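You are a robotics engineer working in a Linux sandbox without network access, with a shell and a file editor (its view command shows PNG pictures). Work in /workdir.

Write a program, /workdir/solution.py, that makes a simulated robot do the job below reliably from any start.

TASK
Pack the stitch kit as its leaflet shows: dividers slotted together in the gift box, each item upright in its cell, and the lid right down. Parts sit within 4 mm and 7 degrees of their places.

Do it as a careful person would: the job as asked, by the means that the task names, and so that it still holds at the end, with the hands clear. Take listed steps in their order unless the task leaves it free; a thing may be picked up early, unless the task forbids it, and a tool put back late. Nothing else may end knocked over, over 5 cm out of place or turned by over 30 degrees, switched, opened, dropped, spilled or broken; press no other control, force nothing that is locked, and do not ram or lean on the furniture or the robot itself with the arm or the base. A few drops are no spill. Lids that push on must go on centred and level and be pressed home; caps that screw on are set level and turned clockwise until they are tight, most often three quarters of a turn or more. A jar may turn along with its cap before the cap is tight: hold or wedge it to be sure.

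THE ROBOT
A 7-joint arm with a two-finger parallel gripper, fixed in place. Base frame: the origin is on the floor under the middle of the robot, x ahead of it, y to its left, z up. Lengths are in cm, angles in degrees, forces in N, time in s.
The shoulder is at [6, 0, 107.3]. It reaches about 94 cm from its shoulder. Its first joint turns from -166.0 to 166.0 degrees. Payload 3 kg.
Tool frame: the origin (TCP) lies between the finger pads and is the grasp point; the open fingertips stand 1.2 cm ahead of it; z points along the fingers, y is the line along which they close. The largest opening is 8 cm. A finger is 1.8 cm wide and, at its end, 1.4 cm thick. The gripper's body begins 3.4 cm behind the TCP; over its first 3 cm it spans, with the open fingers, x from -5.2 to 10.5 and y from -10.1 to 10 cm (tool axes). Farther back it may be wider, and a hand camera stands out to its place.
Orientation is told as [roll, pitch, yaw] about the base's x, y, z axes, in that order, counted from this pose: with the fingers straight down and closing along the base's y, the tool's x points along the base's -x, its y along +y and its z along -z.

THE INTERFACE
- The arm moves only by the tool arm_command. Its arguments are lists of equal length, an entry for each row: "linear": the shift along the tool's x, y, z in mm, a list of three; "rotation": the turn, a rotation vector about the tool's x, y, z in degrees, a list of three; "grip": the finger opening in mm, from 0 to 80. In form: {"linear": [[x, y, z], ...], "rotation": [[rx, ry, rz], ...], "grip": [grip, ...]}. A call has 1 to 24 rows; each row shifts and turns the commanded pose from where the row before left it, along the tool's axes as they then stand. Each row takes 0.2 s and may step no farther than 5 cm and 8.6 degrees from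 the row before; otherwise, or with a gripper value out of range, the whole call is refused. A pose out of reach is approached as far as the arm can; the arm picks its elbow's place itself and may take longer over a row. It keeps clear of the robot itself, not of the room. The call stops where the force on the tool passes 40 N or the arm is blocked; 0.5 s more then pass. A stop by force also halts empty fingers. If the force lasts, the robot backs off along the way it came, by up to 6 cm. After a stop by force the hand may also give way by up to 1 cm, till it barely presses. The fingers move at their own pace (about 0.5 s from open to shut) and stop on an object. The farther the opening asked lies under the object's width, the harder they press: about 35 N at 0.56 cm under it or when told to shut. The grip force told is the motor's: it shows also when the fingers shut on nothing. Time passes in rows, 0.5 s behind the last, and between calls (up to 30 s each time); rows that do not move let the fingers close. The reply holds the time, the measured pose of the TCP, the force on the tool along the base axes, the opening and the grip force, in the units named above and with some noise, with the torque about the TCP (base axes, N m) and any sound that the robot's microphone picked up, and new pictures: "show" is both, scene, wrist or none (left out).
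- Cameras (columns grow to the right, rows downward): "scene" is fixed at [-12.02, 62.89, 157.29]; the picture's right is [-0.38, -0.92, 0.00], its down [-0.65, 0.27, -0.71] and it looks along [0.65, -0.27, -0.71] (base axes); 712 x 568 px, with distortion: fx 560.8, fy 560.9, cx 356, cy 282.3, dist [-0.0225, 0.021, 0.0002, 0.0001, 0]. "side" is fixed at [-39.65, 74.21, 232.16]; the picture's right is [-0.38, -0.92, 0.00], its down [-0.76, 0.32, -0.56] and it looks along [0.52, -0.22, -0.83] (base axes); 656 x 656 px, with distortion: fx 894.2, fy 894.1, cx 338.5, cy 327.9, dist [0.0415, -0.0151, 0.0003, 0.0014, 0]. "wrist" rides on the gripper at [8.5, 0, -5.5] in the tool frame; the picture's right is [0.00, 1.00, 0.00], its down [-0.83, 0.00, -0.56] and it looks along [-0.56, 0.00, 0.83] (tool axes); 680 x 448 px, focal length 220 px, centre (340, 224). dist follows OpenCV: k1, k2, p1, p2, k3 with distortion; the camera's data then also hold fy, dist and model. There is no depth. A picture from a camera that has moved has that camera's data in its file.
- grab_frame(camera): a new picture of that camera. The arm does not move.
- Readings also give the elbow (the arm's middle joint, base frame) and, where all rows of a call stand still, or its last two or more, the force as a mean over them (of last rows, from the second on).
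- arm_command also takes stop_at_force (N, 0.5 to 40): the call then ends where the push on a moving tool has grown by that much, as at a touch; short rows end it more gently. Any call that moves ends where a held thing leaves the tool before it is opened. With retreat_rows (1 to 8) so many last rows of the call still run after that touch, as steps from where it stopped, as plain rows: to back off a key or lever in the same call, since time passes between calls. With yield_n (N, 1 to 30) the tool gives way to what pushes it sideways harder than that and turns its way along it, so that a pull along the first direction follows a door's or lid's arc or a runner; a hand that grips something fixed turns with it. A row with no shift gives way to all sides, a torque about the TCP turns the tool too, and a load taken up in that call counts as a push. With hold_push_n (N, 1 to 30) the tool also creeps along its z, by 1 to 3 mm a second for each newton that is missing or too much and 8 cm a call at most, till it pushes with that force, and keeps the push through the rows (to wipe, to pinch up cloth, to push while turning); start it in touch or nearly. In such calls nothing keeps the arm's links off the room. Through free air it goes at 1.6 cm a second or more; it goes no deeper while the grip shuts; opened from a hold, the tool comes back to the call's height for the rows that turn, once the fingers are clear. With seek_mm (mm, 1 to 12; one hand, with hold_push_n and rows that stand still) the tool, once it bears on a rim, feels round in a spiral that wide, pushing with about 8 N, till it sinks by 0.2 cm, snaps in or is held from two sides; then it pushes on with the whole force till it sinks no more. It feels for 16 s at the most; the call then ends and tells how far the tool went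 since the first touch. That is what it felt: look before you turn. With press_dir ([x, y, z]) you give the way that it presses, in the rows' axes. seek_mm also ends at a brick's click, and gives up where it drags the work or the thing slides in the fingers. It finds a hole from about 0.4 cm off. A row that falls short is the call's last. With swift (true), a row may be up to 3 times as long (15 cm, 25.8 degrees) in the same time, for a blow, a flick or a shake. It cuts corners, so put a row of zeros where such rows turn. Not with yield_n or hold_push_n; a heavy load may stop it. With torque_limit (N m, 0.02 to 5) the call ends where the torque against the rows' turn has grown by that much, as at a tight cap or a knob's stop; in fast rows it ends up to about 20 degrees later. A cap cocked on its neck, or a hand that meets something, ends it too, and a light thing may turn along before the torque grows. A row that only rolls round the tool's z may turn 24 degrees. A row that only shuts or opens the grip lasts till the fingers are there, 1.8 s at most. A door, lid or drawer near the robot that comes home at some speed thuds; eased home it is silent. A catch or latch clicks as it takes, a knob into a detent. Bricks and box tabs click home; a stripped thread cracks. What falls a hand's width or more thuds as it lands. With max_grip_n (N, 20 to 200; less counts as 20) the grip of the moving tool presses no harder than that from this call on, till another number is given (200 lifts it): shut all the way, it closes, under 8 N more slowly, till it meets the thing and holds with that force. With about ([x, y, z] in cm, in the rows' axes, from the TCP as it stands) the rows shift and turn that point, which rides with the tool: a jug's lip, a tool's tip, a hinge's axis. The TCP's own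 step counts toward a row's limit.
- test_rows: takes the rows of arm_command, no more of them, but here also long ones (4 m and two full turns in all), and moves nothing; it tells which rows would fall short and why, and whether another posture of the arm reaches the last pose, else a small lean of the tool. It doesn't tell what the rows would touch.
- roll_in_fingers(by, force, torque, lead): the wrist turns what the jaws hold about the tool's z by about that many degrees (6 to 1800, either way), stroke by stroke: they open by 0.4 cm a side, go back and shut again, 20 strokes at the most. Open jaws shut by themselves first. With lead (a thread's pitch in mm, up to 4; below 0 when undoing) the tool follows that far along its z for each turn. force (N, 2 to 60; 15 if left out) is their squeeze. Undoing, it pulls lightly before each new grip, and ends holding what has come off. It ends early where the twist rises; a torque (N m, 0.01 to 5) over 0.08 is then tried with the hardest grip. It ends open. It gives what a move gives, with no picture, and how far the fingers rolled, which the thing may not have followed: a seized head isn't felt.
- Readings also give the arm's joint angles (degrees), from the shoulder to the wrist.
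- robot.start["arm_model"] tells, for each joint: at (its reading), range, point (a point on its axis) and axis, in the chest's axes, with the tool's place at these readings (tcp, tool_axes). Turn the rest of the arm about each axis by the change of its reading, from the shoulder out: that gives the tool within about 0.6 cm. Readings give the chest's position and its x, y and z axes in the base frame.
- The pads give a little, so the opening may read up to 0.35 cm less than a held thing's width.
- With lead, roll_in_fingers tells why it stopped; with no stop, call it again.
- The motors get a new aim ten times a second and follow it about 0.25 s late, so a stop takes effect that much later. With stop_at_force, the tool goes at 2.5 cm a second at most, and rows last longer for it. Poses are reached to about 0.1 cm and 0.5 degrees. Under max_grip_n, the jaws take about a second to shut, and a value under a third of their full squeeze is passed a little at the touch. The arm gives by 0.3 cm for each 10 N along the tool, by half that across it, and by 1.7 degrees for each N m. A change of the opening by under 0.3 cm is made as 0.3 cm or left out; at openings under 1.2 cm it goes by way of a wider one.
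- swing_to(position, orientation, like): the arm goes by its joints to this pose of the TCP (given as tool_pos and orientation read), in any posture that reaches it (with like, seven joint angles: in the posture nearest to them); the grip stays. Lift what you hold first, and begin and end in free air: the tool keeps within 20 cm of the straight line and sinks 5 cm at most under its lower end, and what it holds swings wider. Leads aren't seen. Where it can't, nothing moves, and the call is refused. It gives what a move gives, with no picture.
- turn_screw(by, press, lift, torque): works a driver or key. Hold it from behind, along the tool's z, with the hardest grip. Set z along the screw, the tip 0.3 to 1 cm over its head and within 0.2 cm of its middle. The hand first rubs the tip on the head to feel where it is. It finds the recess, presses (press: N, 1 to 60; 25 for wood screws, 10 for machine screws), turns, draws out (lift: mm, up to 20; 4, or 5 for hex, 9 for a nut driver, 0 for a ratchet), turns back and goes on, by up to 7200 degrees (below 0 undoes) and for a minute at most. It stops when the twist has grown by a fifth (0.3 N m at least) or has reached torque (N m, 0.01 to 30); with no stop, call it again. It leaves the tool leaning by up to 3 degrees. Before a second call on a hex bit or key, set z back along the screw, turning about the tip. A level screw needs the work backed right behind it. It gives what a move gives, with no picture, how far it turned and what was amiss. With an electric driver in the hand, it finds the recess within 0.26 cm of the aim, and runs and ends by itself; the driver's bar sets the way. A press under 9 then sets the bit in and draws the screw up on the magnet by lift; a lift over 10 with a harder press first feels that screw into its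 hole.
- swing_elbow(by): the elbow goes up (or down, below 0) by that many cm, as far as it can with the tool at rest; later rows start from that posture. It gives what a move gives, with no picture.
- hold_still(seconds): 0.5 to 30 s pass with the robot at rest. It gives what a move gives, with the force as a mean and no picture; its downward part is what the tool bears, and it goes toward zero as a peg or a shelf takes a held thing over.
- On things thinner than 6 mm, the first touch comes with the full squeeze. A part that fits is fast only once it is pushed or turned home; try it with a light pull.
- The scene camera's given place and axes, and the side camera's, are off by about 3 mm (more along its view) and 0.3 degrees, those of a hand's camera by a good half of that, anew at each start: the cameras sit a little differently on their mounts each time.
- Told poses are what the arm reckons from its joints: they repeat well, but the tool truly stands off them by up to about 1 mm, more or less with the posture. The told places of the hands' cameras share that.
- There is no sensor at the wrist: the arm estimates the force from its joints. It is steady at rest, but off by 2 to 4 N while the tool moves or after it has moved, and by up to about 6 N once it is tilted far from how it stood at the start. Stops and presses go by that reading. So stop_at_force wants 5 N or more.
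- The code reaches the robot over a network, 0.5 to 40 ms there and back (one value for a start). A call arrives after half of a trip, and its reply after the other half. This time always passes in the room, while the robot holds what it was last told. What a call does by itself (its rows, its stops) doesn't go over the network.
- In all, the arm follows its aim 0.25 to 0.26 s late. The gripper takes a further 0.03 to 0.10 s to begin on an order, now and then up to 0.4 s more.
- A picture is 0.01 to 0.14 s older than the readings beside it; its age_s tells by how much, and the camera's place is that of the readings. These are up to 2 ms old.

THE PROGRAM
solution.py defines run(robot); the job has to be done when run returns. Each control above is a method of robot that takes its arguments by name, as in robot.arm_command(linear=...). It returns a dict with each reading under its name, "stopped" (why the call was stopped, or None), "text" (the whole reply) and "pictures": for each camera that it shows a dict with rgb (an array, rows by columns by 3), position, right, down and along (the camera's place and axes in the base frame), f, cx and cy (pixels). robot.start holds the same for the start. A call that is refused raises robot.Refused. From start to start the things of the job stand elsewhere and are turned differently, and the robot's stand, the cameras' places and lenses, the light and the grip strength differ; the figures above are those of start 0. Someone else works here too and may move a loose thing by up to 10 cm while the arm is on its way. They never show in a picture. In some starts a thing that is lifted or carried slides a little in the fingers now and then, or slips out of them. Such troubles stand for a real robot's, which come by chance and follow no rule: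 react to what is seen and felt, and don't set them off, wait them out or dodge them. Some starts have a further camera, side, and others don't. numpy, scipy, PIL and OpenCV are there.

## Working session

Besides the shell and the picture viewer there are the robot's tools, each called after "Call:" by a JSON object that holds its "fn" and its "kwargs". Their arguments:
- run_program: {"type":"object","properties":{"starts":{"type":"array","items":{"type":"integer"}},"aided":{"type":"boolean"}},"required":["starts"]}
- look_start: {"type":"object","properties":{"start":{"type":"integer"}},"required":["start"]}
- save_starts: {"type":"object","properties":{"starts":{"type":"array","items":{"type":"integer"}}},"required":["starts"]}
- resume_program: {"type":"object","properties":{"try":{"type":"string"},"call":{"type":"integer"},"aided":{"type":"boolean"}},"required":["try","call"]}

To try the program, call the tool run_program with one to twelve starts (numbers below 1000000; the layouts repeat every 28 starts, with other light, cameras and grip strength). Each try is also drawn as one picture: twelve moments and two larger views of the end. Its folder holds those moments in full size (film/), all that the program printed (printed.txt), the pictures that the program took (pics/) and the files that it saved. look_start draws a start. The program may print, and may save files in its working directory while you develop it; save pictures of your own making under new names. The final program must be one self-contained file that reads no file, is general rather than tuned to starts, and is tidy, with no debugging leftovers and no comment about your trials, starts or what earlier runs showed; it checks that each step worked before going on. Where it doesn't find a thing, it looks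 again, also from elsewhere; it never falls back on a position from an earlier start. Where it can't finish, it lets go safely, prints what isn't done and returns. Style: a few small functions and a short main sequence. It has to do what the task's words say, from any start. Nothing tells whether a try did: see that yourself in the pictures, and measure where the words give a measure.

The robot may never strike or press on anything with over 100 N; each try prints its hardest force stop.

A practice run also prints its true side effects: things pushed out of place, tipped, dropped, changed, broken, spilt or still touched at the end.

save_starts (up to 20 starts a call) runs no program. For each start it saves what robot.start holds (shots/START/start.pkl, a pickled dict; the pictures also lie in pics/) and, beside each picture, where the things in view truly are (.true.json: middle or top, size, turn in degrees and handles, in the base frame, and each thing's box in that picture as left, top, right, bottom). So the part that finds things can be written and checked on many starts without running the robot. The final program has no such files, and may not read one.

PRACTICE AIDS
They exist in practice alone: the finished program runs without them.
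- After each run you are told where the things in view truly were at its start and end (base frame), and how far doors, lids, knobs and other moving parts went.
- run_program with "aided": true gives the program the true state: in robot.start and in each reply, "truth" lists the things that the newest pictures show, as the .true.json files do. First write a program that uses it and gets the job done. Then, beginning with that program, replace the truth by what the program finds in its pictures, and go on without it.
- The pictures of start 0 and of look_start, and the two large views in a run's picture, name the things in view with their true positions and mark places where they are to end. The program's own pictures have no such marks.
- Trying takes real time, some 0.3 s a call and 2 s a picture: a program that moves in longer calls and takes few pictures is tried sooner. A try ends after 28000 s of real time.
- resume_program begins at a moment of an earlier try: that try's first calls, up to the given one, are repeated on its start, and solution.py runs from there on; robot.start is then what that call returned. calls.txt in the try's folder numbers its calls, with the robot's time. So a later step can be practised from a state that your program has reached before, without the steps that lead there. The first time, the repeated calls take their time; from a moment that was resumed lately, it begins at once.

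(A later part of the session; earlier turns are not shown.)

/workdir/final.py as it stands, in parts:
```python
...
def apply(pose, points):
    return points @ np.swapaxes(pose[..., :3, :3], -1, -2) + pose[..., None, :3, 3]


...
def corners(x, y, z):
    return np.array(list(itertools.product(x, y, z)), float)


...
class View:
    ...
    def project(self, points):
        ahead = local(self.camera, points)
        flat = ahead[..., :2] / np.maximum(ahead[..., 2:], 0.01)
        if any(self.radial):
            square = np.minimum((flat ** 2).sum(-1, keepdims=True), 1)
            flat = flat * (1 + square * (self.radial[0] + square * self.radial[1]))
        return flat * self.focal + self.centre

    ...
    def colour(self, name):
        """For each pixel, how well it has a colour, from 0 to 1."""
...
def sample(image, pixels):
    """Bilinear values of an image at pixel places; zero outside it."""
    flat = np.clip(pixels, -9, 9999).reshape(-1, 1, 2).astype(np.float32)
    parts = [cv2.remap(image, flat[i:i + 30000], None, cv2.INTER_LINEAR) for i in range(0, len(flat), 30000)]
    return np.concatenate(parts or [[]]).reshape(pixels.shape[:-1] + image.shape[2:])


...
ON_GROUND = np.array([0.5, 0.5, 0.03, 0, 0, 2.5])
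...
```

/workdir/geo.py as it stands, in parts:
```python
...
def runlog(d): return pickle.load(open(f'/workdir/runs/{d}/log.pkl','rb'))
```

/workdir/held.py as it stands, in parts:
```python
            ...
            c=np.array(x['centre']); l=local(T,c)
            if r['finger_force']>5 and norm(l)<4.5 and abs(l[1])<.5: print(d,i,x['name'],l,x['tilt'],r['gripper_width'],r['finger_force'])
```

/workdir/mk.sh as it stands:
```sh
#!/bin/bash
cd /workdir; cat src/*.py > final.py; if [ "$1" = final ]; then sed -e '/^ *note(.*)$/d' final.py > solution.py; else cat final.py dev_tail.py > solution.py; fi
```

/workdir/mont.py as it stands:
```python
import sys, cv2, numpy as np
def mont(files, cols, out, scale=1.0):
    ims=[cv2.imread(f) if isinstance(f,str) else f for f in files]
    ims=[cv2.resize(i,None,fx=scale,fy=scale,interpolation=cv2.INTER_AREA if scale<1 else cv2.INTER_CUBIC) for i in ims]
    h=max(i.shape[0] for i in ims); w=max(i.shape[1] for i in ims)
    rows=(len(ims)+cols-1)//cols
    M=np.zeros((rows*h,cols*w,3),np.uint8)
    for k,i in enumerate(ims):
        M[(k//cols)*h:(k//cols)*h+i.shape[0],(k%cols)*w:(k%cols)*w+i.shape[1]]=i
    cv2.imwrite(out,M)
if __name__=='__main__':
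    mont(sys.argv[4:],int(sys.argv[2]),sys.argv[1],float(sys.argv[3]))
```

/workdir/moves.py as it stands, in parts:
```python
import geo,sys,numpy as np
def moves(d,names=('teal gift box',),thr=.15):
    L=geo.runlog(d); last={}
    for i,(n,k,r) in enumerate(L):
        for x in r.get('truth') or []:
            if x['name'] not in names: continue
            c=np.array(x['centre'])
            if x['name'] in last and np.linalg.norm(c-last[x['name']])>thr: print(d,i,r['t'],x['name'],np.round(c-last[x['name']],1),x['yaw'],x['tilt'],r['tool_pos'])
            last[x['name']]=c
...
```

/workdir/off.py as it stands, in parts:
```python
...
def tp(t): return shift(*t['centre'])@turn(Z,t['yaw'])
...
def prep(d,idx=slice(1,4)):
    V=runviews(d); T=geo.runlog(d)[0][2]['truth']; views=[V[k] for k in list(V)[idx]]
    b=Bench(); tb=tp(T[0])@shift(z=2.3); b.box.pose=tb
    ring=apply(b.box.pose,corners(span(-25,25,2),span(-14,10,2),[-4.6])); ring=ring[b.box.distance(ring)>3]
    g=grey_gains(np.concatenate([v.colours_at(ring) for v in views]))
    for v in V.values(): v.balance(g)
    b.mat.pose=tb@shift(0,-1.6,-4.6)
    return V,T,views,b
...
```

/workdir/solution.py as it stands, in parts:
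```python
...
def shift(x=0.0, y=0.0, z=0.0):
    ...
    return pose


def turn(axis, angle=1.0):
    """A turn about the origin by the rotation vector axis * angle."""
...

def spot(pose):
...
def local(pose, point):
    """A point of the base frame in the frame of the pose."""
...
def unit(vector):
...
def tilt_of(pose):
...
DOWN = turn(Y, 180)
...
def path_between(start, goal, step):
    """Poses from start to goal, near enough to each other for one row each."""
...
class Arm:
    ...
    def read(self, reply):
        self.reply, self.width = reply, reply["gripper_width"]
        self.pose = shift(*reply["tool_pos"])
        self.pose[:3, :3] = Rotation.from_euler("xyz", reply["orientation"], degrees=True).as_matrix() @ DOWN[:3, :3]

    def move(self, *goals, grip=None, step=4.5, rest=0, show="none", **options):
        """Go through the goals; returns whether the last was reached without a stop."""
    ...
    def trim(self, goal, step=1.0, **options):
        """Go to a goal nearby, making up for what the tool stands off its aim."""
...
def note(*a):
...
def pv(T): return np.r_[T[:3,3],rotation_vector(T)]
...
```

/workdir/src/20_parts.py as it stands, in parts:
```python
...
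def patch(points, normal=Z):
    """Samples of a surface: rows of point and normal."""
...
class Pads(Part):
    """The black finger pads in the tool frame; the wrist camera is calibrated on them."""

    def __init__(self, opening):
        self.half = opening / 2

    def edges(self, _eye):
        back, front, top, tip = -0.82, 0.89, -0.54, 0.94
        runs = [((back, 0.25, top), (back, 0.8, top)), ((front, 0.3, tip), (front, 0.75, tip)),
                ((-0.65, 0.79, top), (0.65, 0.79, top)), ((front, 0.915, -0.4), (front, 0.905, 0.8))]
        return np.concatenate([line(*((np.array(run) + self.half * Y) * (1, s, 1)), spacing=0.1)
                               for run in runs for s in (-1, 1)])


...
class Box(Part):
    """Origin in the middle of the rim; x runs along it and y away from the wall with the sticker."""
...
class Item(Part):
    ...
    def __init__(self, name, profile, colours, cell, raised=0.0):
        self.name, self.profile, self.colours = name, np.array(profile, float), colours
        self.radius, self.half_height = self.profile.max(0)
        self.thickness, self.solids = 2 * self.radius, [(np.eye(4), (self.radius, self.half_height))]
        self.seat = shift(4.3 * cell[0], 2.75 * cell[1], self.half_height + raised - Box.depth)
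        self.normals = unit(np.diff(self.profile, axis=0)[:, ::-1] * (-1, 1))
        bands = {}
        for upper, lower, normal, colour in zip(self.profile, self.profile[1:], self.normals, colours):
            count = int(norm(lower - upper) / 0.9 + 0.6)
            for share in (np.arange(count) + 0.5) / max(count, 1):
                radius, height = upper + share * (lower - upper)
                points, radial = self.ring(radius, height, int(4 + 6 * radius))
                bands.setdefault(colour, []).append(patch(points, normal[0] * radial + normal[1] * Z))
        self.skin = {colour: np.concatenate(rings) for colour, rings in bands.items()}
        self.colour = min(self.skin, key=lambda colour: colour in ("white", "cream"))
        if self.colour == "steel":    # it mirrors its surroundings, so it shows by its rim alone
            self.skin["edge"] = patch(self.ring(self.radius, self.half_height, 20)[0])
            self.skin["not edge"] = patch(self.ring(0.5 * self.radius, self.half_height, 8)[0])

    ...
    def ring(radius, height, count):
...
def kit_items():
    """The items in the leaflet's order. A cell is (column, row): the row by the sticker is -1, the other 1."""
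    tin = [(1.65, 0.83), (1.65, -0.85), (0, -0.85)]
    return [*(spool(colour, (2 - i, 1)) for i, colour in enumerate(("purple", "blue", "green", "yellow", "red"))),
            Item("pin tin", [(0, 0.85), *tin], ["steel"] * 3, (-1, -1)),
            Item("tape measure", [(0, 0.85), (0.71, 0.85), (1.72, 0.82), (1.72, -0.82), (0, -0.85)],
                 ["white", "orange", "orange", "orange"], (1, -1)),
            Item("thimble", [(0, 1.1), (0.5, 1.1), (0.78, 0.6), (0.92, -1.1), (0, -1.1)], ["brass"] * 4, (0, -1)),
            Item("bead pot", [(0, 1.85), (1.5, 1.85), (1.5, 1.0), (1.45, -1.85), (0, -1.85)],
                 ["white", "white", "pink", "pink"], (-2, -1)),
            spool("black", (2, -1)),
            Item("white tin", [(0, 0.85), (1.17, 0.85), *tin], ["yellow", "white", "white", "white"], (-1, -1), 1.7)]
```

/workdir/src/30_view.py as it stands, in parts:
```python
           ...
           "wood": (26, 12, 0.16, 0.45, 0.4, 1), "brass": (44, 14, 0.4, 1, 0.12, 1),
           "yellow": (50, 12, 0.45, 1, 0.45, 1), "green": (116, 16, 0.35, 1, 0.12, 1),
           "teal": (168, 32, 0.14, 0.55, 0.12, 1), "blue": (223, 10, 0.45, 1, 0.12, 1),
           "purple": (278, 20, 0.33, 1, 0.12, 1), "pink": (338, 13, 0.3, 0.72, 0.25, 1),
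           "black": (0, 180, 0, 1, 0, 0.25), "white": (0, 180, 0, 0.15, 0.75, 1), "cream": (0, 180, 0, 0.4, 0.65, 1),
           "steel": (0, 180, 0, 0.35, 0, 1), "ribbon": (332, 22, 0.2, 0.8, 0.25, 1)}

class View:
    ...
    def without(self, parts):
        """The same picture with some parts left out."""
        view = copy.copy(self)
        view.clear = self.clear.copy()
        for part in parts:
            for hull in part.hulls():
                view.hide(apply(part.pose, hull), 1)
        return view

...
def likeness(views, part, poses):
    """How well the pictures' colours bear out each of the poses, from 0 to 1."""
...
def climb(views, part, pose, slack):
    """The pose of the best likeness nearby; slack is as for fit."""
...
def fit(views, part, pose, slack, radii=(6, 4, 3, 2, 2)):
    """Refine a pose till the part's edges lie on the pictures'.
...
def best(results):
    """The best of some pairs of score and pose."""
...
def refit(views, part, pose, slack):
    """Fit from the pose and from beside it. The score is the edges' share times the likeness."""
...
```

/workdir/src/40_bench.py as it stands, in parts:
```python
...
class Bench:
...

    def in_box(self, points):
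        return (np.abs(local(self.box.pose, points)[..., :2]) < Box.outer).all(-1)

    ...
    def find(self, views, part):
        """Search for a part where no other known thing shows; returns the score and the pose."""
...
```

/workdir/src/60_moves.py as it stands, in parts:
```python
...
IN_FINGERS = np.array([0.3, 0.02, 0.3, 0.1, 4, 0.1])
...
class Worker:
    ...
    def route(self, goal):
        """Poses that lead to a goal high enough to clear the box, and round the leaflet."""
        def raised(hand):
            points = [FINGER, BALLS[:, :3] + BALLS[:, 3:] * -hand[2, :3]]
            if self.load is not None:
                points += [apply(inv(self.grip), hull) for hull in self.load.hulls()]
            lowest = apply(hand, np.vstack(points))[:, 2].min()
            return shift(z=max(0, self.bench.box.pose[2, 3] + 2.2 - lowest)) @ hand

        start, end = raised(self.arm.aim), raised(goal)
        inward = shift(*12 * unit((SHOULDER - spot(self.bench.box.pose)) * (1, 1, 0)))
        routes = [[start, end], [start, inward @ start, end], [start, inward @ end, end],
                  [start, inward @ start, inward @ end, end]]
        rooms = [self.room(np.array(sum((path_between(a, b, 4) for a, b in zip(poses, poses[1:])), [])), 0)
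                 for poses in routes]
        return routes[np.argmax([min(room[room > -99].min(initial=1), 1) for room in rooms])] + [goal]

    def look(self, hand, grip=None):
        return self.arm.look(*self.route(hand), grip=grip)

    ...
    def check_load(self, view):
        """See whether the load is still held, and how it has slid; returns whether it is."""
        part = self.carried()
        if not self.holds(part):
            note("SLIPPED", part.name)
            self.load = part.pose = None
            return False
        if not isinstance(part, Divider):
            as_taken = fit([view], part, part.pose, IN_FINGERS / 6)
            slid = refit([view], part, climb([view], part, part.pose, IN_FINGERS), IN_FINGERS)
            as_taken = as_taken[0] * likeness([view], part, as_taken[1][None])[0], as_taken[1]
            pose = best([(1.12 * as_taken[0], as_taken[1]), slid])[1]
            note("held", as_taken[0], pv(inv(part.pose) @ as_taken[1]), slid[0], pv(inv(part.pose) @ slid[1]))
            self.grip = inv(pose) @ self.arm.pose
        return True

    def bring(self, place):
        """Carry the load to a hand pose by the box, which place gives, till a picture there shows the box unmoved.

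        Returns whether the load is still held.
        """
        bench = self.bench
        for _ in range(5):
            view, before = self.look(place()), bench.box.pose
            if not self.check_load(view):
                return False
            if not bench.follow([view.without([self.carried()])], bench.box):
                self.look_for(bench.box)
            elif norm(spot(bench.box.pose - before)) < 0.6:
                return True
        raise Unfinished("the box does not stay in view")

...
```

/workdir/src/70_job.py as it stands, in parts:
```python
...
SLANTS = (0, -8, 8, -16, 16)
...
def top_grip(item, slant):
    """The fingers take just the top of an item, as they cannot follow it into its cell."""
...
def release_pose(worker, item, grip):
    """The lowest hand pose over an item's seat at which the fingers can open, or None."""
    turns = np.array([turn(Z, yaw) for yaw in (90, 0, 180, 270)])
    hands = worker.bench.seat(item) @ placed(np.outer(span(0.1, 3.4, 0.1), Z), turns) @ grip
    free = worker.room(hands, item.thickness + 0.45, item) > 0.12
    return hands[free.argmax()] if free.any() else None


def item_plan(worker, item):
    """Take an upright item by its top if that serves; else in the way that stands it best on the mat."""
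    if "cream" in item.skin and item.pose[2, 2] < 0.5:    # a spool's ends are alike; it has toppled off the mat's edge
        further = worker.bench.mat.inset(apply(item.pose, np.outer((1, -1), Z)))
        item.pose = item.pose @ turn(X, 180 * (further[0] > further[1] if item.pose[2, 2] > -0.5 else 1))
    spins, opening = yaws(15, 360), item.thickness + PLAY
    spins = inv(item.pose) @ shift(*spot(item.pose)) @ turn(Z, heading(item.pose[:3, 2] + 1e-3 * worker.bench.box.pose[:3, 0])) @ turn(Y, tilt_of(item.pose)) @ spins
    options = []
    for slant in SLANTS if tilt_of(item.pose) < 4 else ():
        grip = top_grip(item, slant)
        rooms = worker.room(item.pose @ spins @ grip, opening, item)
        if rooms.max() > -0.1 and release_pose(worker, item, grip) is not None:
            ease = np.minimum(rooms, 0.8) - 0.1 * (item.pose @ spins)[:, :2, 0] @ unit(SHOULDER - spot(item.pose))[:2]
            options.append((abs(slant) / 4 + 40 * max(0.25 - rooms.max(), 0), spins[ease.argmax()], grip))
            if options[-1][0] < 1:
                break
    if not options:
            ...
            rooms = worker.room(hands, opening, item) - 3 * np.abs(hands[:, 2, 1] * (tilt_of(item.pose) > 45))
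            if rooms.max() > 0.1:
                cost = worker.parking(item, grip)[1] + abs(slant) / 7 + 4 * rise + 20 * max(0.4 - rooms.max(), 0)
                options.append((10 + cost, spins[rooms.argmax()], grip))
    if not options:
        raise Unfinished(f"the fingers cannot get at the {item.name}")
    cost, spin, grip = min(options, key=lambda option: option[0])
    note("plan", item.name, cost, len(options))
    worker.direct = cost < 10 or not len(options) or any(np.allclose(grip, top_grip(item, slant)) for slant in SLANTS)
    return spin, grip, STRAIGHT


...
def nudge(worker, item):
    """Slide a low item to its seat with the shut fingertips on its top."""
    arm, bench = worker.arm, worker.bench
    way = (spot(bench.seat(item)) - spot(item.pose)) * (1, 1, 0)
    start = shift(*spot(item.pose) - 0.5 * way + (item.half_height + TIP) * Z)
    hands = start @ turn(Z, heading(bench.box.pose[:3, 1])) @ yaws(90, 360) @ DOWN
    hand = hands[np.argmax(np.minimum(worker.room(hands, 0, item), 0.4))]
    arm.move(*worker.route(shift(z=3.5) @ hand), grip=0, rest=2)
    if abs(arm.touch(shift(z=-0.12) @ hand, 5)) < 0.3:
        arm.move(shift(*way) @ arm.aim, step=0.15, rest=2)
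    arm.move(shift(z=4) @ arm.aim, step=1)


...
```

View /workdir/v/a.png

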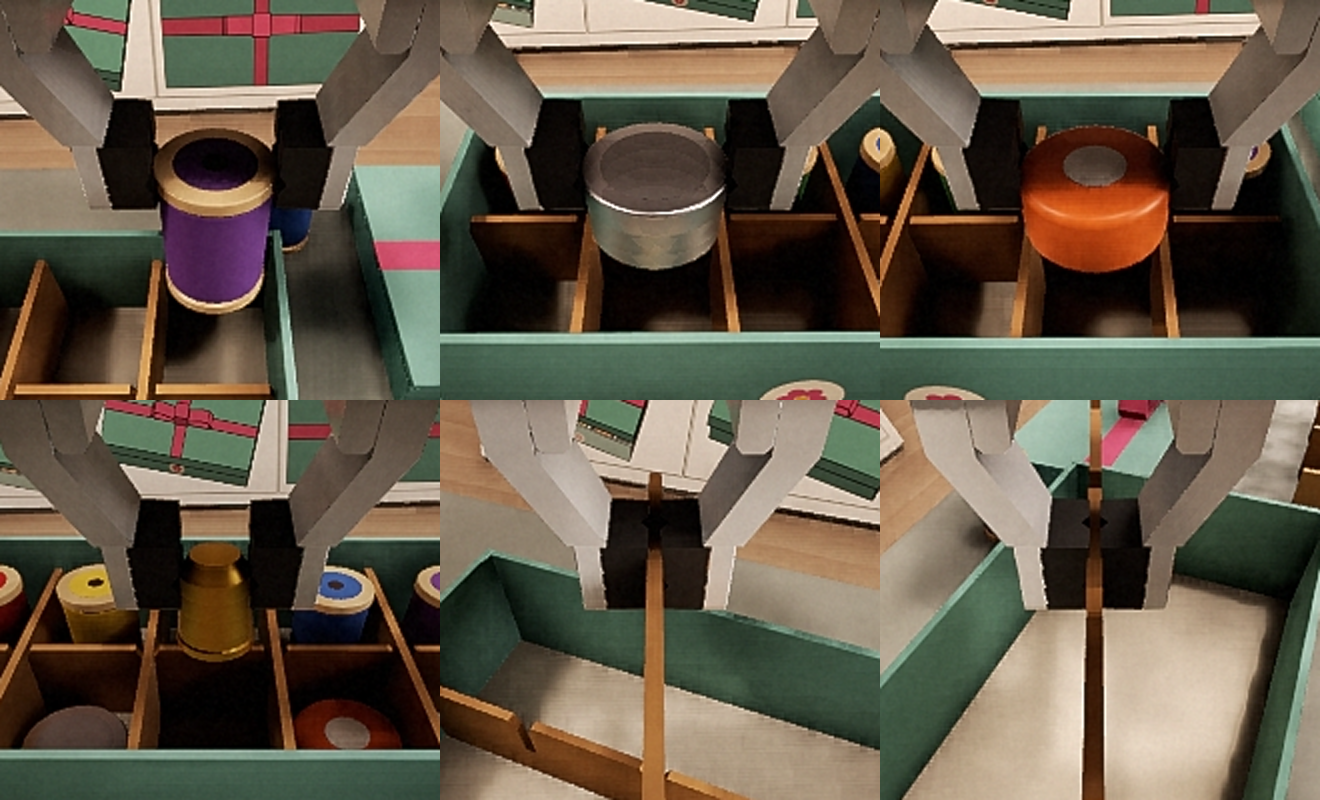

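```bash
cd /workdir; python3 - <<'E'
import re
def sub(f,a,b,n=1):
    s=open(f).read(); assert a in s,(f,a); open(f,'w').write(s.replace(a,b) if n==0 else s.replace(a,b,n))
p='src/20_parts.py'
sub(p,'["white", "orange", "orange", "orange"]','["pale", "orange", "orange", "orange"]')
sub(p,'["white", "white", "pink", "pink"]','["pale", "pale", "pink", "pink"]')
sub(p,'["yellow", "white", "white", "white"]','["yellow", "pale", "pale", "pale"]')
sub(p,'colour in ("white", "cream"))','colour in ("pale", "cream"))')
sub(p,'''            self.skin["not edge"] = patch(self.ring(0.5 * self.radius, self.half_height, 8)[0])''','''            self.skin["not edge"] = self.skin["not yellow"] = patch(self.ring(0.8, self.half_height, 8)[0])''')
p='src/30_view.py'
sub(p,'''"steel": (0, 180, 0, 0.35, 0, 1),''','''"pale": (0, 180, 0, 0.2, 0.35, 1), "steel": (0, 180, 0, 0.35, 0, 1),''')
sub(p,'"yellow": (50, 12, 0.45, 1, 0.45, 1)','"yellow": (50, 12, 0.45, 1, 0.3, 1)')
sub(p,'"cream": (0, 180, 0, 0.4, 0.65, 1)','"cream": (0, 180, 0, 0.45, 0.5, 1)')
p='src/40_bench.py'
sub(p,'''        for part in parts:
            score, pose = self.find(views, part)''','''        for part in sorted(parts, key=lambda part: "steel" in part.skin):
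            score, pose = self.find(views, part)''')
p='src/60_moves.py'
s=open(p).read()
a=s.index('        start, end = raised(self.arm.aim)'); b=s.index('    def look(self, hand')
s=s[:a]+'''        def cost(route):
            hands = np.array(sum((path_between(a, b, 2) for a, b in zip(route, route[1:])), []))
            room = self.room(hands[::2], 0)
            over_box = self.bench.in_box(spot(hands), 2).sum() * isinstance(self.load, Item)
            return len(hands) + 6 * over_box + 100 * (1 - room[room > -99].min(initial=1)) + 5 * (room == -99).sum()

        start, end, box = raised(self.arm.aim), raised(goal), self.bench.box.pose
        front, behind = ([local(box, spot(start))[0], y] for y in (-18, 10)), ([local(box, spot(end))[0], y] for y in (-18, 10))
        x0, x1 = local(box, spot(start))[0], local(box, spot(end))[0]
        ways = [[], [(x0, -18)], [(x1, -18)], [(x0, -18), (x1, -18)]]
        if isinstance(self.load, Item):
            ways += [[*first, (x1, y)] for y in (-9, 9) for x in (-14, 14) for first in ([(x, y)], [(x, -y), (x, y)])]
            ways += [[(x1, -9)], [(x1, 9)]]
        routes = [[start, *(shift(*(box @ (x, y, 0, 1) - end[:, 3])[:2]) @ end for x, y in way), end] for way in ways]
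        return min(routes, key=cost) + [goal]

'''+s[b:]
s=s.replace('''        front, behind = ([local(box, spot(start))[0], y] for y in (-18, 10)), ([local(box, spot(end))[0], y] for y in (-18, 10))
''','')
a=s.index('        if not isinstance(part, Divider):\n            as_taken'); b=s.index('    def bring(')
s=s[:a]+'''        if not isinstance(part, Divider):
            as_taken = fit([view], part, part.pose, IN_FINGERS / 6)
            slid = refit([view], part, climb([view], part, part.pose, IN_FINGERS), IN_FINGERS)
            as_taken = as_taken[0] * likeness([view], part, as_taken[1][None])[0], as_taken[1]
            pose = best([(1.4 * as_taken[0], part.pose), slid])[1]
            note("held", part.name, as_taken[0], pv(inv(part.pose) @ as_taken[1]), slid[0], pv(inv(part.pose) @ slid[1]), "SLID" if pose is slid[1] else "")
            self.grip = inv(pose) @ self.arm.pose
        return True

'''+s[b:]
open(p,'w').write(s)
p='src/40_bench.py'
sub(p,'''    def in_box(self, points):
        return (np.abs(local(self.box.pose, points)[..., :2]) < Box.outer).all(-1)''','''    def in_box(self, points, margin=0):
        return (np.abs(local(self.box.pose, points)[..., :2]) - margin < Box.outer).all(-1)''')
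p='src/70_job.py'
sub(p,'free = worker.room(hands, item.thickness + 0.45, item) > 0.12','free = worker.room(hands, item.thickness + 0.8, item) > 0.28')
sub(p,'''        arm.move(shift(*way) @ arm.aim, step=0.15, rest=2)
''','''        arm.move(rest=3, hold_push_n=7)
        arm.trim(shift(*way + 0.1 * unit(way)) @ arm.pose, 0.15, hold_push_n=7)
        note("nudged", way, arm.reply["ft_force"], arm.reply["tool_pos"])
        arm.aim = arm.pose
''')
sub(p,'for slant in SLANTS if tilt_of(item.pose) < 4 else ():','for slant in SLANTS[:1 if item.radius < 1 else 5] if tilt_of(item.pose) < 4 else ():')
sub(p,'''    worker.direct = cost < 10 or not len(options) or any(np.allclose(grip, top_grip(item, slant)) for slant in SLANTS)''','''    worker.direct = any(np.allclose(grip, top_grip(item, slant)) for slant in SLANTS)''')
E
cat > summ.py <<'E'
import geo,sys,re,numpy as np,glob,os
from solution import *
np.set_printoptions(precision=2,suppress=True,linewidth=160)
def tool(r):
    p=shift(*r['tool_pos']); p[:3,:3]=Rotation.from_euler("xyz",r["orientation"],degrees=True).as_matrix()@DOWN[:3,:3]; return p
def nums(s): return [float(x) for x in re.findall(r'-?\d+\.\d*',s)]
def match(T,name): return [x for x in T if all(w in x['name'] for w in name.split())]
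for d in sorted(sum([[os.path.basename(x) for x in glob.glob(f'runs/{a}*')] for a in sys.argv[1:]],[])):
    L=geo.runlog(d); N=open(f'runs/{d}/notes.txt').read().split('\n'); print('==',d,len(L),'calls',open(f'runs/{d}/printed.txt').read().strip()[-300:])
    T0=L[0][2].get('truth'); out=[]
    for n in N:
        m=re.match(r'\[(\d+)\] +(.*)',n)
        if not m: continue
        i,t=int(m[1]),m[2]; v=nums(t); show=False
        if t.startswith('found'):
            name=re.match(r'found ([a-z ]+) ',t)[1]; show=v[0]<.42 or v[-1]>4
            if T0 and i<12 and len(v)>3 and match(T0,name):
                tb=shift(*T0[0]['centre'])@turn(Z,T0[0]['yaw'])@shift(z=2.3)
                x=min(match(T0,name),key=lambda x:norm(local(tb,np.array(x['centre']))-v[1:4])); e=norm(local(tb,np.array(x['centre']))-v[1:4])
                if e>.6 or abs(x['tilt']-v[-1])>5 or show: show=True; t+=f" ERR {e:.1f} truetilt {x['tilt']}"
        elif t.startswith('follow'): show=v[0]<.3 or norm(v[1:4])>.4
        elif t.startswith('then'): show=v[0]<.3 or norm(v[1:4])>.4
        elif t.startswith('inspect'): show=v[0]<.4 or norm(v[1:4])>.22
        elif t.startswith('take'): show=abs(v[0])>.2 or abs(v[-2])>1 or v[1]<.1
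        elif t.startswith('held'): show='SLID' in t
        elif t.startswith('slot'): show=v[0]>.35
        elif t.startswith('drop'): show=abs(v[0])>.2 or v[3]>2.9 or norm(v[4:6])>2
        elif t.startswith('plan'): show=v[0]>1
        elif t.startswith('calibrated'): show=v[0]<.9
        elif t.startswith('box'): show=False
        elif t.startswith('STOP'): show=True; t=t[:5]+t[13:62]+t[t.index(' F='):]
        else: show=True
        if show: out.append((i,re.sub(r' +',' ',t).replace('-0. ','0 ').replace(' 0. ',' 0 ')))
    last={}; heldat={}
    for i,(n,k,r) in enumerate(L):
        for x in r.get('truth') or []:
            c=np.array(x['centre']); nm=x['name']
            if 'short' in nm: continue
            l=local(tool(r),c); held=r['finger_force']>5 and norm(l)<3.5 and abs(l[1])<.5 and 'box' not in nm
            if held:
                tk=[nums(q) for q in N if ' take ' in q and int(q[1:q.index(']')])<i][-1]
                g=shift(*tk[2:5])@turn(tk[5:8])@DOWN; e=l-spot(inv(g))
                if norm(e)>.3: out.append((i,f"  truth: in hand {nm} off {e} tilt {x['tilt']}"))
                heldat[nm]=i
            elif nm in last and heldat.get(nm,-1)<last[nm][1] and norm(c-last[nm][0])>.25 and ('box' in nm or not(last.get('teal gift box') and norm((c-last['teal gift box'][0])[:2])<10.5)): out.append((i,f"  truth: {nm} moved {c-last[nm][0]} tilt {x['tilt']} yaw {x['yaw']}"))
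            last[nm]=(c,i)
    for i,t in sorted(out,key=lambda o:o[0]): print(f' [{i}] {t}')
E
./mk.sh; python3 summ.py 009_start3 | head -40
```

```text
== 009_start3 247 calls Not done: the white tin cannot be found.Traceback (most recent call last):
  File "/workdir/summ.py", line 41, in <module>
    tk=[nums(q) for q in N if ' take ' in q and int(q[1:q.index(']')])<i][-1]
       ~~~~~~~~~~~~~~~~~~~~~~~~~~~~~~~~~~~~~~~~~~~~~~~~~~~~~~~~~~~~~~~~~~^^^^
IndexError: list index out of range
```

Call:
{"fn": "run_program", "kwargs": {"starts": [4,5,7,8], "aided": true}}

```text
start 4: the program ran to its end; ended at 338 s after 92 calls; force stops 0; side effects: none; picture: runs/010_start4/film.png
truly, at the start (base frame, cm): teal gift box middle [63.3, 27.9, 77.2], turned -45.0 degrees; long divider middle [53.7, 18.4, 76.4], turned -45.0 degrees; short divider middle [69.3, 9.2, 76.4], turned 45.0 degrees; short divider middle [73.0, 5.5, 76.4], turned 45.0 degrees; short divider middle [76.7, 1.8, 76.4], turned 45.0 degrees; short divider middle [80.3, -1.9, 76.4], turned 45.0 degrees; red thread spool middle [56.9, 60.3, 75.4], turned -43.0 degrees; yellow thread spool middle [40.2, 55.6, 76.8], turned -72.0 degrees; green thread spool middle [58.8, 48.8, 76.8], turned 157.0 degrees; blue thread spool middle [68.4, 13.3, 76.8], turned 147.0 degrees; purple thread spool middle [26.9, 45.4, 76.8], turned -139.0 degrees; black thread spool middle [43.4, 51.5, 76.8], turned -7.0 degrees; pink bead pot middle [48.4, 55.4, 76.7], turned -14.0 degrees; brass thimble middle [46.6, 32.4, 76.0], turned -32.0 degrees; orange tape measure middle [41.5, 40.5, 75.7], turned -160.0 degrees; silver pin tin middle [32.7, 46.7, 75.7], turned -172.0 degrees
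truly, at the end (base frame, cm): teal gift box middle [63.5, 27.7, 77.2], turned -45.0 degrees; long divider middle [63.5, 27.7, 76.8], turned -45.0 degrees; short divider middle [62.0, 29.2, 76.8], turned 45.0 degrees; short divider middle [65.0, 26.2, 76.8], turned 45.0 degrees; short divider middle [58.9, 32.2, 76.8], turned 45.0 degrees; short divider middle [76.6, 5.5, 75.0], turned 44.0 degrees; red thread spool middle [56.9, 60.3, 75.4], turned -43.0 degrees; yellow thread spool middle [40.2, 55.6, 76.8], turned -72.0 degrees; green thread spool middle [58.8, 48.8, 76.8], turned 157.0 degrees; blue thread spool middle [68.4, 13.3, 76.8], turned 147.0 degrees; purple thread spool middle [26.9, 45.4, 76.8], turned -139.0 degrees; black thread spool middle [43.4, 51.5, 76.8], turned -7.0 degrees; pink bead pot middle [48.4, 55.4, 76.7], turned -14.0 degrees; brass thimble middle [46.6, 32.4, 76.0], turned -32.0 degrees; orange tape measure middle [41.5, 40.5, 75.7], turned -160.0 degrees; silver pin tin middle [32.7, 46.7, 75.7], turned -172.0 degrees
Not done: the short divider cannot be found.

start 5: the program ran to its end; ended at 49 s after 8 calls; force stops 0; side effects: none; picture: runs/010_start5/film.png
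truly, at the start (base frame, cm): teal gift box middle [56.2, 42.1, 77.2], turned -45.0 degrees; long divider middle [46.7, 32.5, 76.4], turned -45.0 degrees; short divider middle [62.2, 23.3, 76.4], turned 45.0 degrees; short divider middle [65.9, 19.7, 76.4], turned 45.0 degrees; short divider middle [69.6, 16.0, 76.4], turned 45.0 degrees; short divider middle [73.3, 12.3, 76.4], turned 45.0 degrees; red thread spool middle [22.1, 62.1, 76.8], turned -28.0 degrees; yellow thread spool middle [33.2, 56.9, 76.8], turned -81.0 degrees; green thread spool middle [16.9, 55.6, 76.8], turned -128.0 degrees; blue thread spool middle [37.3, 65.5, 76.8], turned -23.0 degrees; purple thread spool middle [33.2, 39.5, 76.8], turned 111.0 degrees; black thread spool middle [29.0, 67.0, 76.8], turned 154.0 degrees; pink bead pot middle [42.4, 69.9, 76.7], turned -97.0 degrees; brass thimble middle [34.7, 33.5, 74.8], turned -47.0 degrees; orange tape measure middle [33.9, 73.8, 75.7], turned -11.0 degrees; silver pin tin middle [50.4, 35.0, 75.7], turned 151.0 degrees
truly, at the end (base frame, cm): teal gift box middle [56.2, 42.1, 77.2], turned -45.0 degrees; long divider middle [46.7, 32.5, 76.4], turned -45.0 degrees; short divider middle [62.2, 23.3, 76.4], turned 45.0 degrees; short divider middle [65.9, 19.7, 76.4], turned 45.0 degrees; short divider middle [69.6, 16.0, 76.4], turned 45.0 degrees; short divider middle [73.3, 12.3, 76.4], turned 45.0 degrees; red thread spool middle [22.1, 62.1, 76.8], turned -28.0 degrees; yellow thread spool middle [33.2, 56.9, 76.8], turned -81.0 degrees; green thread spool middle [16.9, 55.6, 76.8], turned -128.0 degrees; blue thread spool middle [37.3, 65.5, 76.8], turned -23.0 degrees; purple thread spool middle [33.2, 39.5, 76.8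], turned 111.0 degrees; black thread spool middle [29.0, 67.0, 76.8], turned 154.0 degrees; pink bead pot middle [42.4, 69.9, 76.7], turned -97.0 degrees; brass thimble middle [34.7, 33.5, 74.8], turned -47.0 degrees; orange tape measure middle [33.9, 73.8, 75.7], turned -11.0 degrees; silver pin tin middle [50.4, 35.0, 75.7], turned 151.0 degrees
Not done: the long divider is out of reach.

start 7: the program ran to its end; ended at 629 s after 261 calls; force stops 0; side effects: none; picture: runs/010_start7/film.png
truly, at the start (base frame, cm): teal gift box middle [63.3, 42.1, 77.2], turned -45.0 degrees; long divider middle [53.7, 32.5, 76.4], turned -45.0 degrees; short divider middle [69.3, 23.3, 76.4], turned 45.0 degrees; short divider middle [73.0, 19.7, 76.4], turned 45.0 degrees; short divider middle [76.7, 16.0, 76.4], turned 45.0 degrees; short divider middle [80.3, 12.3, 76.4], turned 45.0 degrees; red thread spool middle [47.3, 44.1, 76.8], turned -16.0 degrees; yellow thread spool middle [39.4, 60.3, 76.8], turned 11.0 degrees; green thread spool middle [47.7, 62.9, 76.8], turned 74.0 degrees; blue thread spool middle [60.2, 32.3, 76.8], turned -110.0 degrees; purple thread spool middle [47.4, 74.3, 76.8], turned -19.0 degrees; black thread spool middle [51.7, 55.9, 76.8], turned -94.0 degrees; pink bead pot middle [32.4, 61.8, 76.7], turned -73.0 degrees; brass thimble middle [65.3, 28.6, 76.0], turned -153.0 degrees; orange tape measure middle [34.2, 43.8, 75.4], turned 27.0 degrees; silver pin tin middle [37.5, 71.7, 75.7], turned 26.0 degrees
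truly, at the end (base frame, cm): teal gift box middle [63.5, 41.5, 77.2], turned -45.0 degrees; long divider middle [63.5, 41.5, 76.8], turned -45.0 degrees; short divider middle [65.1, 40.0, 76.8], turned 45.0 degrees; short divider middle [62.0, 43.0, 76.8], turned 45.0 degrees; short divider middle [59.0, 46.0, 76.8], turned 45.0 degrees; short divider middle [68.0, 36.9, 76.8], turned 45.0 degrees; red thread spool middle [59.4, 49.4, 77.2], turned -16.0 degrees; yellow thread spool middle [62.4, 46.4, 77.2], turned -4.0 degrees; green thread spool middle [65.6, 43.5, 77.2], turned 60.0 degrees; blue thread spool middle [68.5, 40.4, 77.2], turned -95.0 degrees; purple thread spool middle [71.4, 37.2, 77.2], turned -79.0 degrees; black thread spool middle [51.7, 55.9, 76.8], turned -94.0 degrees; pink bead pot middle [55.6, 45.6, 77.1], turned -88.0 degrees; brass thimble middle [61.6, 39.5, 76.4], turned -153.0 degrees; orange tape measure middle [64.6, 36.4, 76.1], turned 126.0 degrees; silver pin tin middle [58.5, 42.4, 76.1], turned 11.0 degrees
Not done: the fingers cannot get at the bead pot.

start 8: the program ran to its end; ended at 211 s after 91 calls; force stops 1, the hardest at 40 N; side effects: none; picture: runs/010_start8/film.png
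truly, at the start (base frame, cm): teal gift box middle [49.1, 42.1, 77.2], turned -45.0 degrees; long divider middle [39.6, 32.5, 76.4], turned -45.0 degrees; short divider middle [55.2, 23.3, 76.4], turned 45.0 degrees; short divider middle [58.8, 19.7, 76.4], turned 45.0 degrees; short divider middle [62.5, 16.0, 76.4], turned 45.0 degrees; short divider middle [66.2, 12.3, 76.4], turned 45.0 degrees; red thread spool middle [27.3, 63.8, 76.8], turned -46.0 degrees; yellow thread spool middle [19.4, 63.6, 76.8], turned 75.0 degrees; green thread spool middle [18.7, 47.9, 76.8], turned 75.0 degrees; blue thread spool middle [24.5, 68.9, 76.8], turned 19.0 degrees; purple thread spool middle [9.6, 63.6, 75.4], turned 42.0 degrees; black thread spool middle [42.2, 64.8, 76.8], turned 40.0 degrees; pink bead pot middle [42.8, 75.6, 75.5], turned -44.0 degrees; brass thimble middle [54.4, 29.4, 76.0], turned -106.0 degrees; orange tape measure middle [13.6, 54.9, 75.7], turned 1.0 degrees; silver pin tin middle [34.1, 66.5, 75.7], turned -175.0 degrees
truly, at the end (base frame, cm): teal gift box middle [49.2, 42.1, 77.2], turned -45.0 degrees; long divider middle [49.2, 42.1, 76.8], turned -45.0 degrees; short divider middle [50.7, 40.5, 76.8], turned 45.0 degrees; short divider middle [44.7, 46.6, 76.8], turned 45.0 degrees; short divider middle [47.7, 43.5, 76.8], turned 45.0 degrees; short divider middle [53.8, 37.5, 76.8], turned 45.0 degrees; red thread spool middle [27.3, 63.8, 76.8], turned -46.0 degrees; yellow thread spool middle [19.4, 63.6, 76.8], turned 75.0 degrees; green thread spool middle [18.7, 47.9, 76.8], turned 75.0 degrees; blue thread spool middle [24.5, 68.9, 76.8], turned 19.0 degrees; purple thread spool middle [32.1, 54.4, 76.3], turned 90.0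 degrees; black thread spool middle [42.2, 64.8, 76.8], turned 40.0 degrees; pink bead pot middle [42.8, 75.6, 75.5], turned -44.0 degrees; brass thimble middle [54.4, 29.4, 76.0], turned -106.0 degrees; orange tape measure middle [13.6, 54.9, 75.7], turned 1.0 degrees; silver pin tin middle [34.1, 66.5, 75.7], turned -175.0 degrees
Not done: the fingers cannot get at the purple spool.
```

```bash
cd /workdir; sed -i "s/held=r\['finger_force'\]>5 and/held=i>9 and r['finger_force']>5 and r['gripper_width']<7 and/" summ.py; python3 summ.py 010_ | cut -c1-190
```

```text
== 010_start4 93 calls Not done: the short divider cannot be found.Traceback (most recent call last):
  File "/workdir/summ.py", line 41, in <module>
    tk=[nums(q) for q in N if ' take ' in q and int(q[1:q.index(']')])<i][-1]
       ~~~~~~~~~~~~~~~~~~~~~~~~~~~~~~~~~~~~~~~~~~~~~~~~~~~~~~~~~~~~~~~~~~^^^^
IndexError: list index out of range
```

```bash
cd /workdir; sed -i "s/if ' take ' in q and int(q\[1:q.index('\]')\])<i\]\[-1\]/if ' take ' in q and int(q[1:q.index(']')])<=i][-1]/" summ.py; sed -i "s/held=i>9 and/held=i>12 and/" summ.py; python3 summ.py 010_ 2>&1| cut -c1-190
```

```text
== 010_start4 93 calls Not done: the short divider cannot be found.
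 [7] found long divider 0.31 [27.97 -3.76 -3.05] 0.00 ERR 29.7 truetilt 0
 [7] found short divider 0.44 [ 5.08 -13.51 -3.01] 0.00 ERR 13.2 truetilt 0
 [7] found green spool 0.00 
 [7] found red spool 0.57 [-27.29 18.52 -4.45] 83.10 ERR 0.4 truetilt 90
 [7] found white tin 0.37 [ 2.7 -19.47 -4.64] 0.00
 [8] follow long divider 0.07 [ 0.15 0.22 0 0 0 0.45]
 [8] then 0.07 [ 0.15 0.22 0 0 0 0.45]
 [13] found green spool 0.44 [-17.53 10.79 -2.94] 90.26
 [13] found red spool 0.65 [-27.37 18.62 -4.25] 91.61
 [13] found white tin 0.71 [ 2.73 -19.2 -3.96] 28.72
 [24] STOP in row 8: the force on the tool changed by as muc F=[-0.9, -0.9, -1.3] z=[63.59, 27.61, 77.92]
 [38] STOP in row 10: the force on the tool changed by as mu F=[-0.1, -0.1, 0.3] z=[60.13, 27.34, 78.03]
 [76] STOP in row 5: the held thing left the tool; the comma F=[1.1, -1.1, 0.1] z=[75.39, 12.97, 84.27]
 [76] SLIPPED short divider
 [81] found short divider 0.15 [-40.36 4.26 -4.29] 0.00
 [81] found green spool 0.30 [-17.92 12.37 -3.21] 112.76
 [81] found red spool 0.64 [-27.68 18.68 -4.44] 92.03
 [81] found white tin 0.70 [ 2.45 -19.21 -3.95] 28.47
 [86] found short divider 0.16 [26.58 -5.98 -3.09] 0.00
 [86] found red spool 0.58 [-27.66 18.52 -4.15] 92.15
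 [86] found white tin 0.71 [ 2.38 -19.23 -3.93] 27.79
 [91] found short divider 0.13 [-37.21 2.31 -3.16] 0.00
 [91] found green spool 0.00 
 [91] found red spool 0.29 [-27.89 17.82 -2.71] 40.24
 [91] found thimble 0.33 [ 2.57 -19.7 -3.52] 32.36
 [91] found white tin 0.19 [-15.86 -9.46 -3.38] 101.48
== 010_start5 9 calls Not done: the long divider is out of reach.
 [7] found long divider 0.35 [17.51 -3.72 -3.05] 0.00 ERR 20.0 truetilt 0
 [7] found short divider 0.42 [ -5.18 -13.49 -3.03] 0.00 ERR 23.1 truetilt 0
 [7] found thimble 0.45 [17.45 -5.27 -3.67] 0.00 ERR 31.0 truetilt 96
== 010_start7 262 calls Not done: the fingers cannot get at the bead pot.
 [7] found long divider 0.31 [27.91 -3.73 -3.08] 0.00 ERR 29.6 truetilt 0
 [7] found short divider 0.38 [ -5.08 -13.51 -3.05] 0.00 ERR 23.1 truetilt 0
 [7] found tape measure 0.64 [-21.77 -19.42 -4.04] 27.70 ERR 0.1 truetilt 26
 [7] found white tin 0.66 [ -3.26 -19.34 -4.05] 26.83
 [8] then 0.60 [ 0.92 0.01 -0.05 0 0 0.16]
 [13] take long divider -0.05 0.00 [ 0 0. 1.3 0 0 0 ]
 [20] take long divider -0.02 0.00 [ 0 0. 1.3 0 0 0 ]
 [23] follow long divider 0.10 [ 0.18 0.02 0.01 0 0 -0.01]
 [23] then 0.11 [ 0.18 0.02 0.01 0 0 -0.01]
 [28] found tape measure 0.66 [-21.8 -19.33 -4.01] 25.47
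 [28] found white tin 0.67 [ -3.31 -19.3 -4.01] 27.35
 [38]   truth: teal gift box moved [ 0.2 -0.3  0. ] tilt 0 yaw -45.0
 [47]   truth: in hand long divider off [ 0.25  0.1  -0.31] tilt 5
 [48]   truth: in hand long divider off [ 0.27  0.08 -0.34] tilt 5
 [49]   truth: in hand long divider off [ 0.17  0.08 -0.36] tilt 1
 [50]   truth: in hand long divider off [ 0.17  0.09 -0.34] tilt 1
 [51]   truth: in hand long divider off [ 0.25  0.09 -0.32] tilt 0
 [52]   truth: in hand long divider off [ 0.26  0.08 -0.35] tilt 1
 [53]   truth: in hand long divider off [ 0.26  0.02 -0.28] tilt 0
 [95] STOP in row 10: the force on the tool changed by as mu F=[-0.6, -1.5, 3.0] z=[60.98, 47.94, 78.05]
 [109] STOP in row 10: the force on the tool changed by as mu F=[-0.4, -0.1, 1.7] z=[70.0, 38.84, 78.06]
 [112] plan purple spool 14.23 24
 [114] follow purple spool 0.21 [ 0 0.06 -0.03 0 0 0 ]
 [114] then 0.23 [ 0 0.06 -0.03 0 0 0 ]
 [120] found tape measure 0.64 [-22.27 -19.23 -4.04] 24.71
 [120] found white tin 0.65 [ -3.78 -19.11 -4.05] 26.91
 [120] plan purple spool 14.23 24
 [126] take purple spool 0.06 2.73 [ 0 0. 0.38 0 24. 0 ]
 [131] STOP in row 4: the force on the tool changed by as muc F=[2.8, -0.8, -0.4] z=[33.23, 53.02, 77.17]
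 [131] park purple spool 0 0.23
 [139]   truth: in hand purple thread spool off [ 0.09  0.   -0.29] tilt 1
 [145] inspect purple spool 0.78 [ 0.06 -0.25 0 0 0 0 ]
 [193] plan pin tin 4.00 1
 [194] follow pin tin 0.29 [-0.55 0.72 0 0 0. 0 ]
 [194] then 0.69 [ -1.71 0.74 1. 0 0 -135. ]
 [199]   truth: in hand silver pin tin off [ 0.17  0.02 -0.27] tilt 0
 [200]   truth: in hand silver pin tin off [ 0.16  0.03 -0.35] tilt 0
 [201]   truth: in hand silver pin tin off [ 0.17  0.02 -0.32] tilt 0
 [202]   truth: in hand silver pin tin off [ 0.2   0.06 -0.28] tilt 0
 [203]   truth: in hand silver pin tin off [ 0.17  0.08 -0.32] tilt 0
 [206] inspect pin tin 0.72 [ 0.11 -0.19 -0.06 0 0 0. ]
 [206] plan tape measure 13.28 45
 [211] take tape measure 0.03 3.33 [0. 0 0.77 0 3. 0 ]
 [213]   truth: in hand orange tape measure off [ 0.17 -0.07 -0.29] tilt 3
 [214]   truth: in hand orange tape measure off [ 0.16 -0.09 -0.27] tilt 3
 [216] STOP in row 5: the force on the tool changed by as muc F=[1.8, -0.8, 2.6] z=[33.3, 53.11, 76.32]
 [216] park tape measure 0 0.07
 [254] inspect bead pot 0.25 [-0.08 -0.44 0 0. 0 0 ]
 [254] plan bead pot 11.71 5
 [255] follow bead pot 0.24 [ 0.43 -0.15 0.05 0 0 0 ]
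 [255] then 0.26 [ 0.43 -0.15 0.05 0 0 0 ]
 [258] STOP in row 8: the force on the tool changed by as muc F=[1.0, -1.1, 2.3] z=[55.59, 45.56, 80.63]
 [258] take bead pot 1.31 3.78 [ 0 0. 2.3 0 0 0 ]
== 010_start8 92 calls Not done: the fingers cannot get at the purple spool.
 [7] found purple spool 0.28 [-43.73 -12.16 -4.35] 88.83 ERR 0.9 truetilt 90
 [7] found bead pot 0.68 [-28.23 19.3 -4.03] 91.38 ERR 0.1 truetilt 90
 [18] STOP in row 9: the force on the tool changed by as muc F=[0.3, 0.0, 0.9] z=[49.25, 42.06, 78.01]
 [32] STOP in row 10: the force on the tool changed by as mu F=[0.7, 1.0, 1.0] z=[49.64, 45.33, 78.1]
 [46] STOP in row 11: the force on the tool changed by as mu F=[0.1, 0.3, 1.5] z=[52.65, 42.39, 78.13]
 [60] STOP in row 10: the force on the tool changed by as mu F=[0.8, 1.5, 1.9] z=[46.51, 48.45, 78.03]
 [74] STOP in row 11: the force on the tool changed by as mu F=[0.7, 0.0, 0.8] z=[55.68, 39.4, 78.1]
 [77] plan purple spool 53.99 14
 [78] follow purple spool 0.12 [-0.77 0.31 -0.68 -0.19 -4.51 -0.03]
 [78] then 0.59 [ 0.01 -0.63 0.22 -2.62 130.65 -121.97]
 [78] plan purple spool 207.78 7
 [83] STOP in row 1: the force on the tool passed its limit F=[0.7, 0.9, -0.6] z=[9.34, 64.03, 75.3]
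 [83] take purple spool 0.18 2.66 [ 0 0. 0.38 0 -88. 0 ]
 [88] park purple spool 90 -0.02
```

```bash
cd /workdir; cat > t10.py <<'E'
from off import *
ims=[]
for d in ('010_start4','010_start5','010_start7'):
    V,T,views,b=prep(d,slice(2,7))
    for v in (views[1],views[2]):
        c=v.project(spot(tp(T[1]))).astype(int); x0=np.clip(c[0]-150,0,380); y0=np.clip(c[1]-50,0,348)
        im=v.rgb[y0:y0+100,x0:x0+300,::-1].astype(np.uint8); m=cv2.cvtColor(np.uint8(255*v.colour('brown'))[y0:y0+100,x0:x0+300],cv2.COLOR_GRAY2BGR)
        ims+=[im[::-1,::-1].copy(),m[::-1,::-1].copy()]
    p=b.dividers[0]; P=tp(T[1]); print(d,likeness(views,p,P[None]),refit(views,p,P,ON_GROUND)[0],[likeness([v],p,P[None]).round(2) for v in views])
    v=views[2]; px=v.project(apply(P,corners((-8,-4,0,4,8),[.15],[0]))); print(np.array([sample(x,px) for x in v.hsv]))
mont(ims,2,'v/a.png',2.2)
E
python3 t10.py
```

```text
010_start4 [0.89] 0.5490895601957834 [array([0.61]), array([0.78]), array([0.88]), array([0.86]), array([0.82])]
[[30.56 31.13 30.59 30.16 28.41]
 [ 0.8   0.72  0.7   0.75  0.78]
 [ 0.22  0.22  0.23  0.2   0.21]]
010_start5 [0.92] 0.5627594070332912 [array([0.76]), array([0.82]), array([0.9]), array([0.88]), array([0.78])]
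[[28.88 29.23 28.93 28.7  27.15]
 [ 0.84  0.77  0.8   0.78  0.8 ]
 [ 0.25  0.26  0.21  0.23  0.25]]
010_start7 [0.89] 0.4985443404607973 [array([0.68]), array([0.84]), array([0.85]), array([0.87]), array([0.74])]
[[24.78 30.71 30.7  28.51 27.3 ]
 [ 0.92  0.84  0.82  0.83  0.92]
 [ 0.15  0.16  0.17  0.14  0.15]]
```

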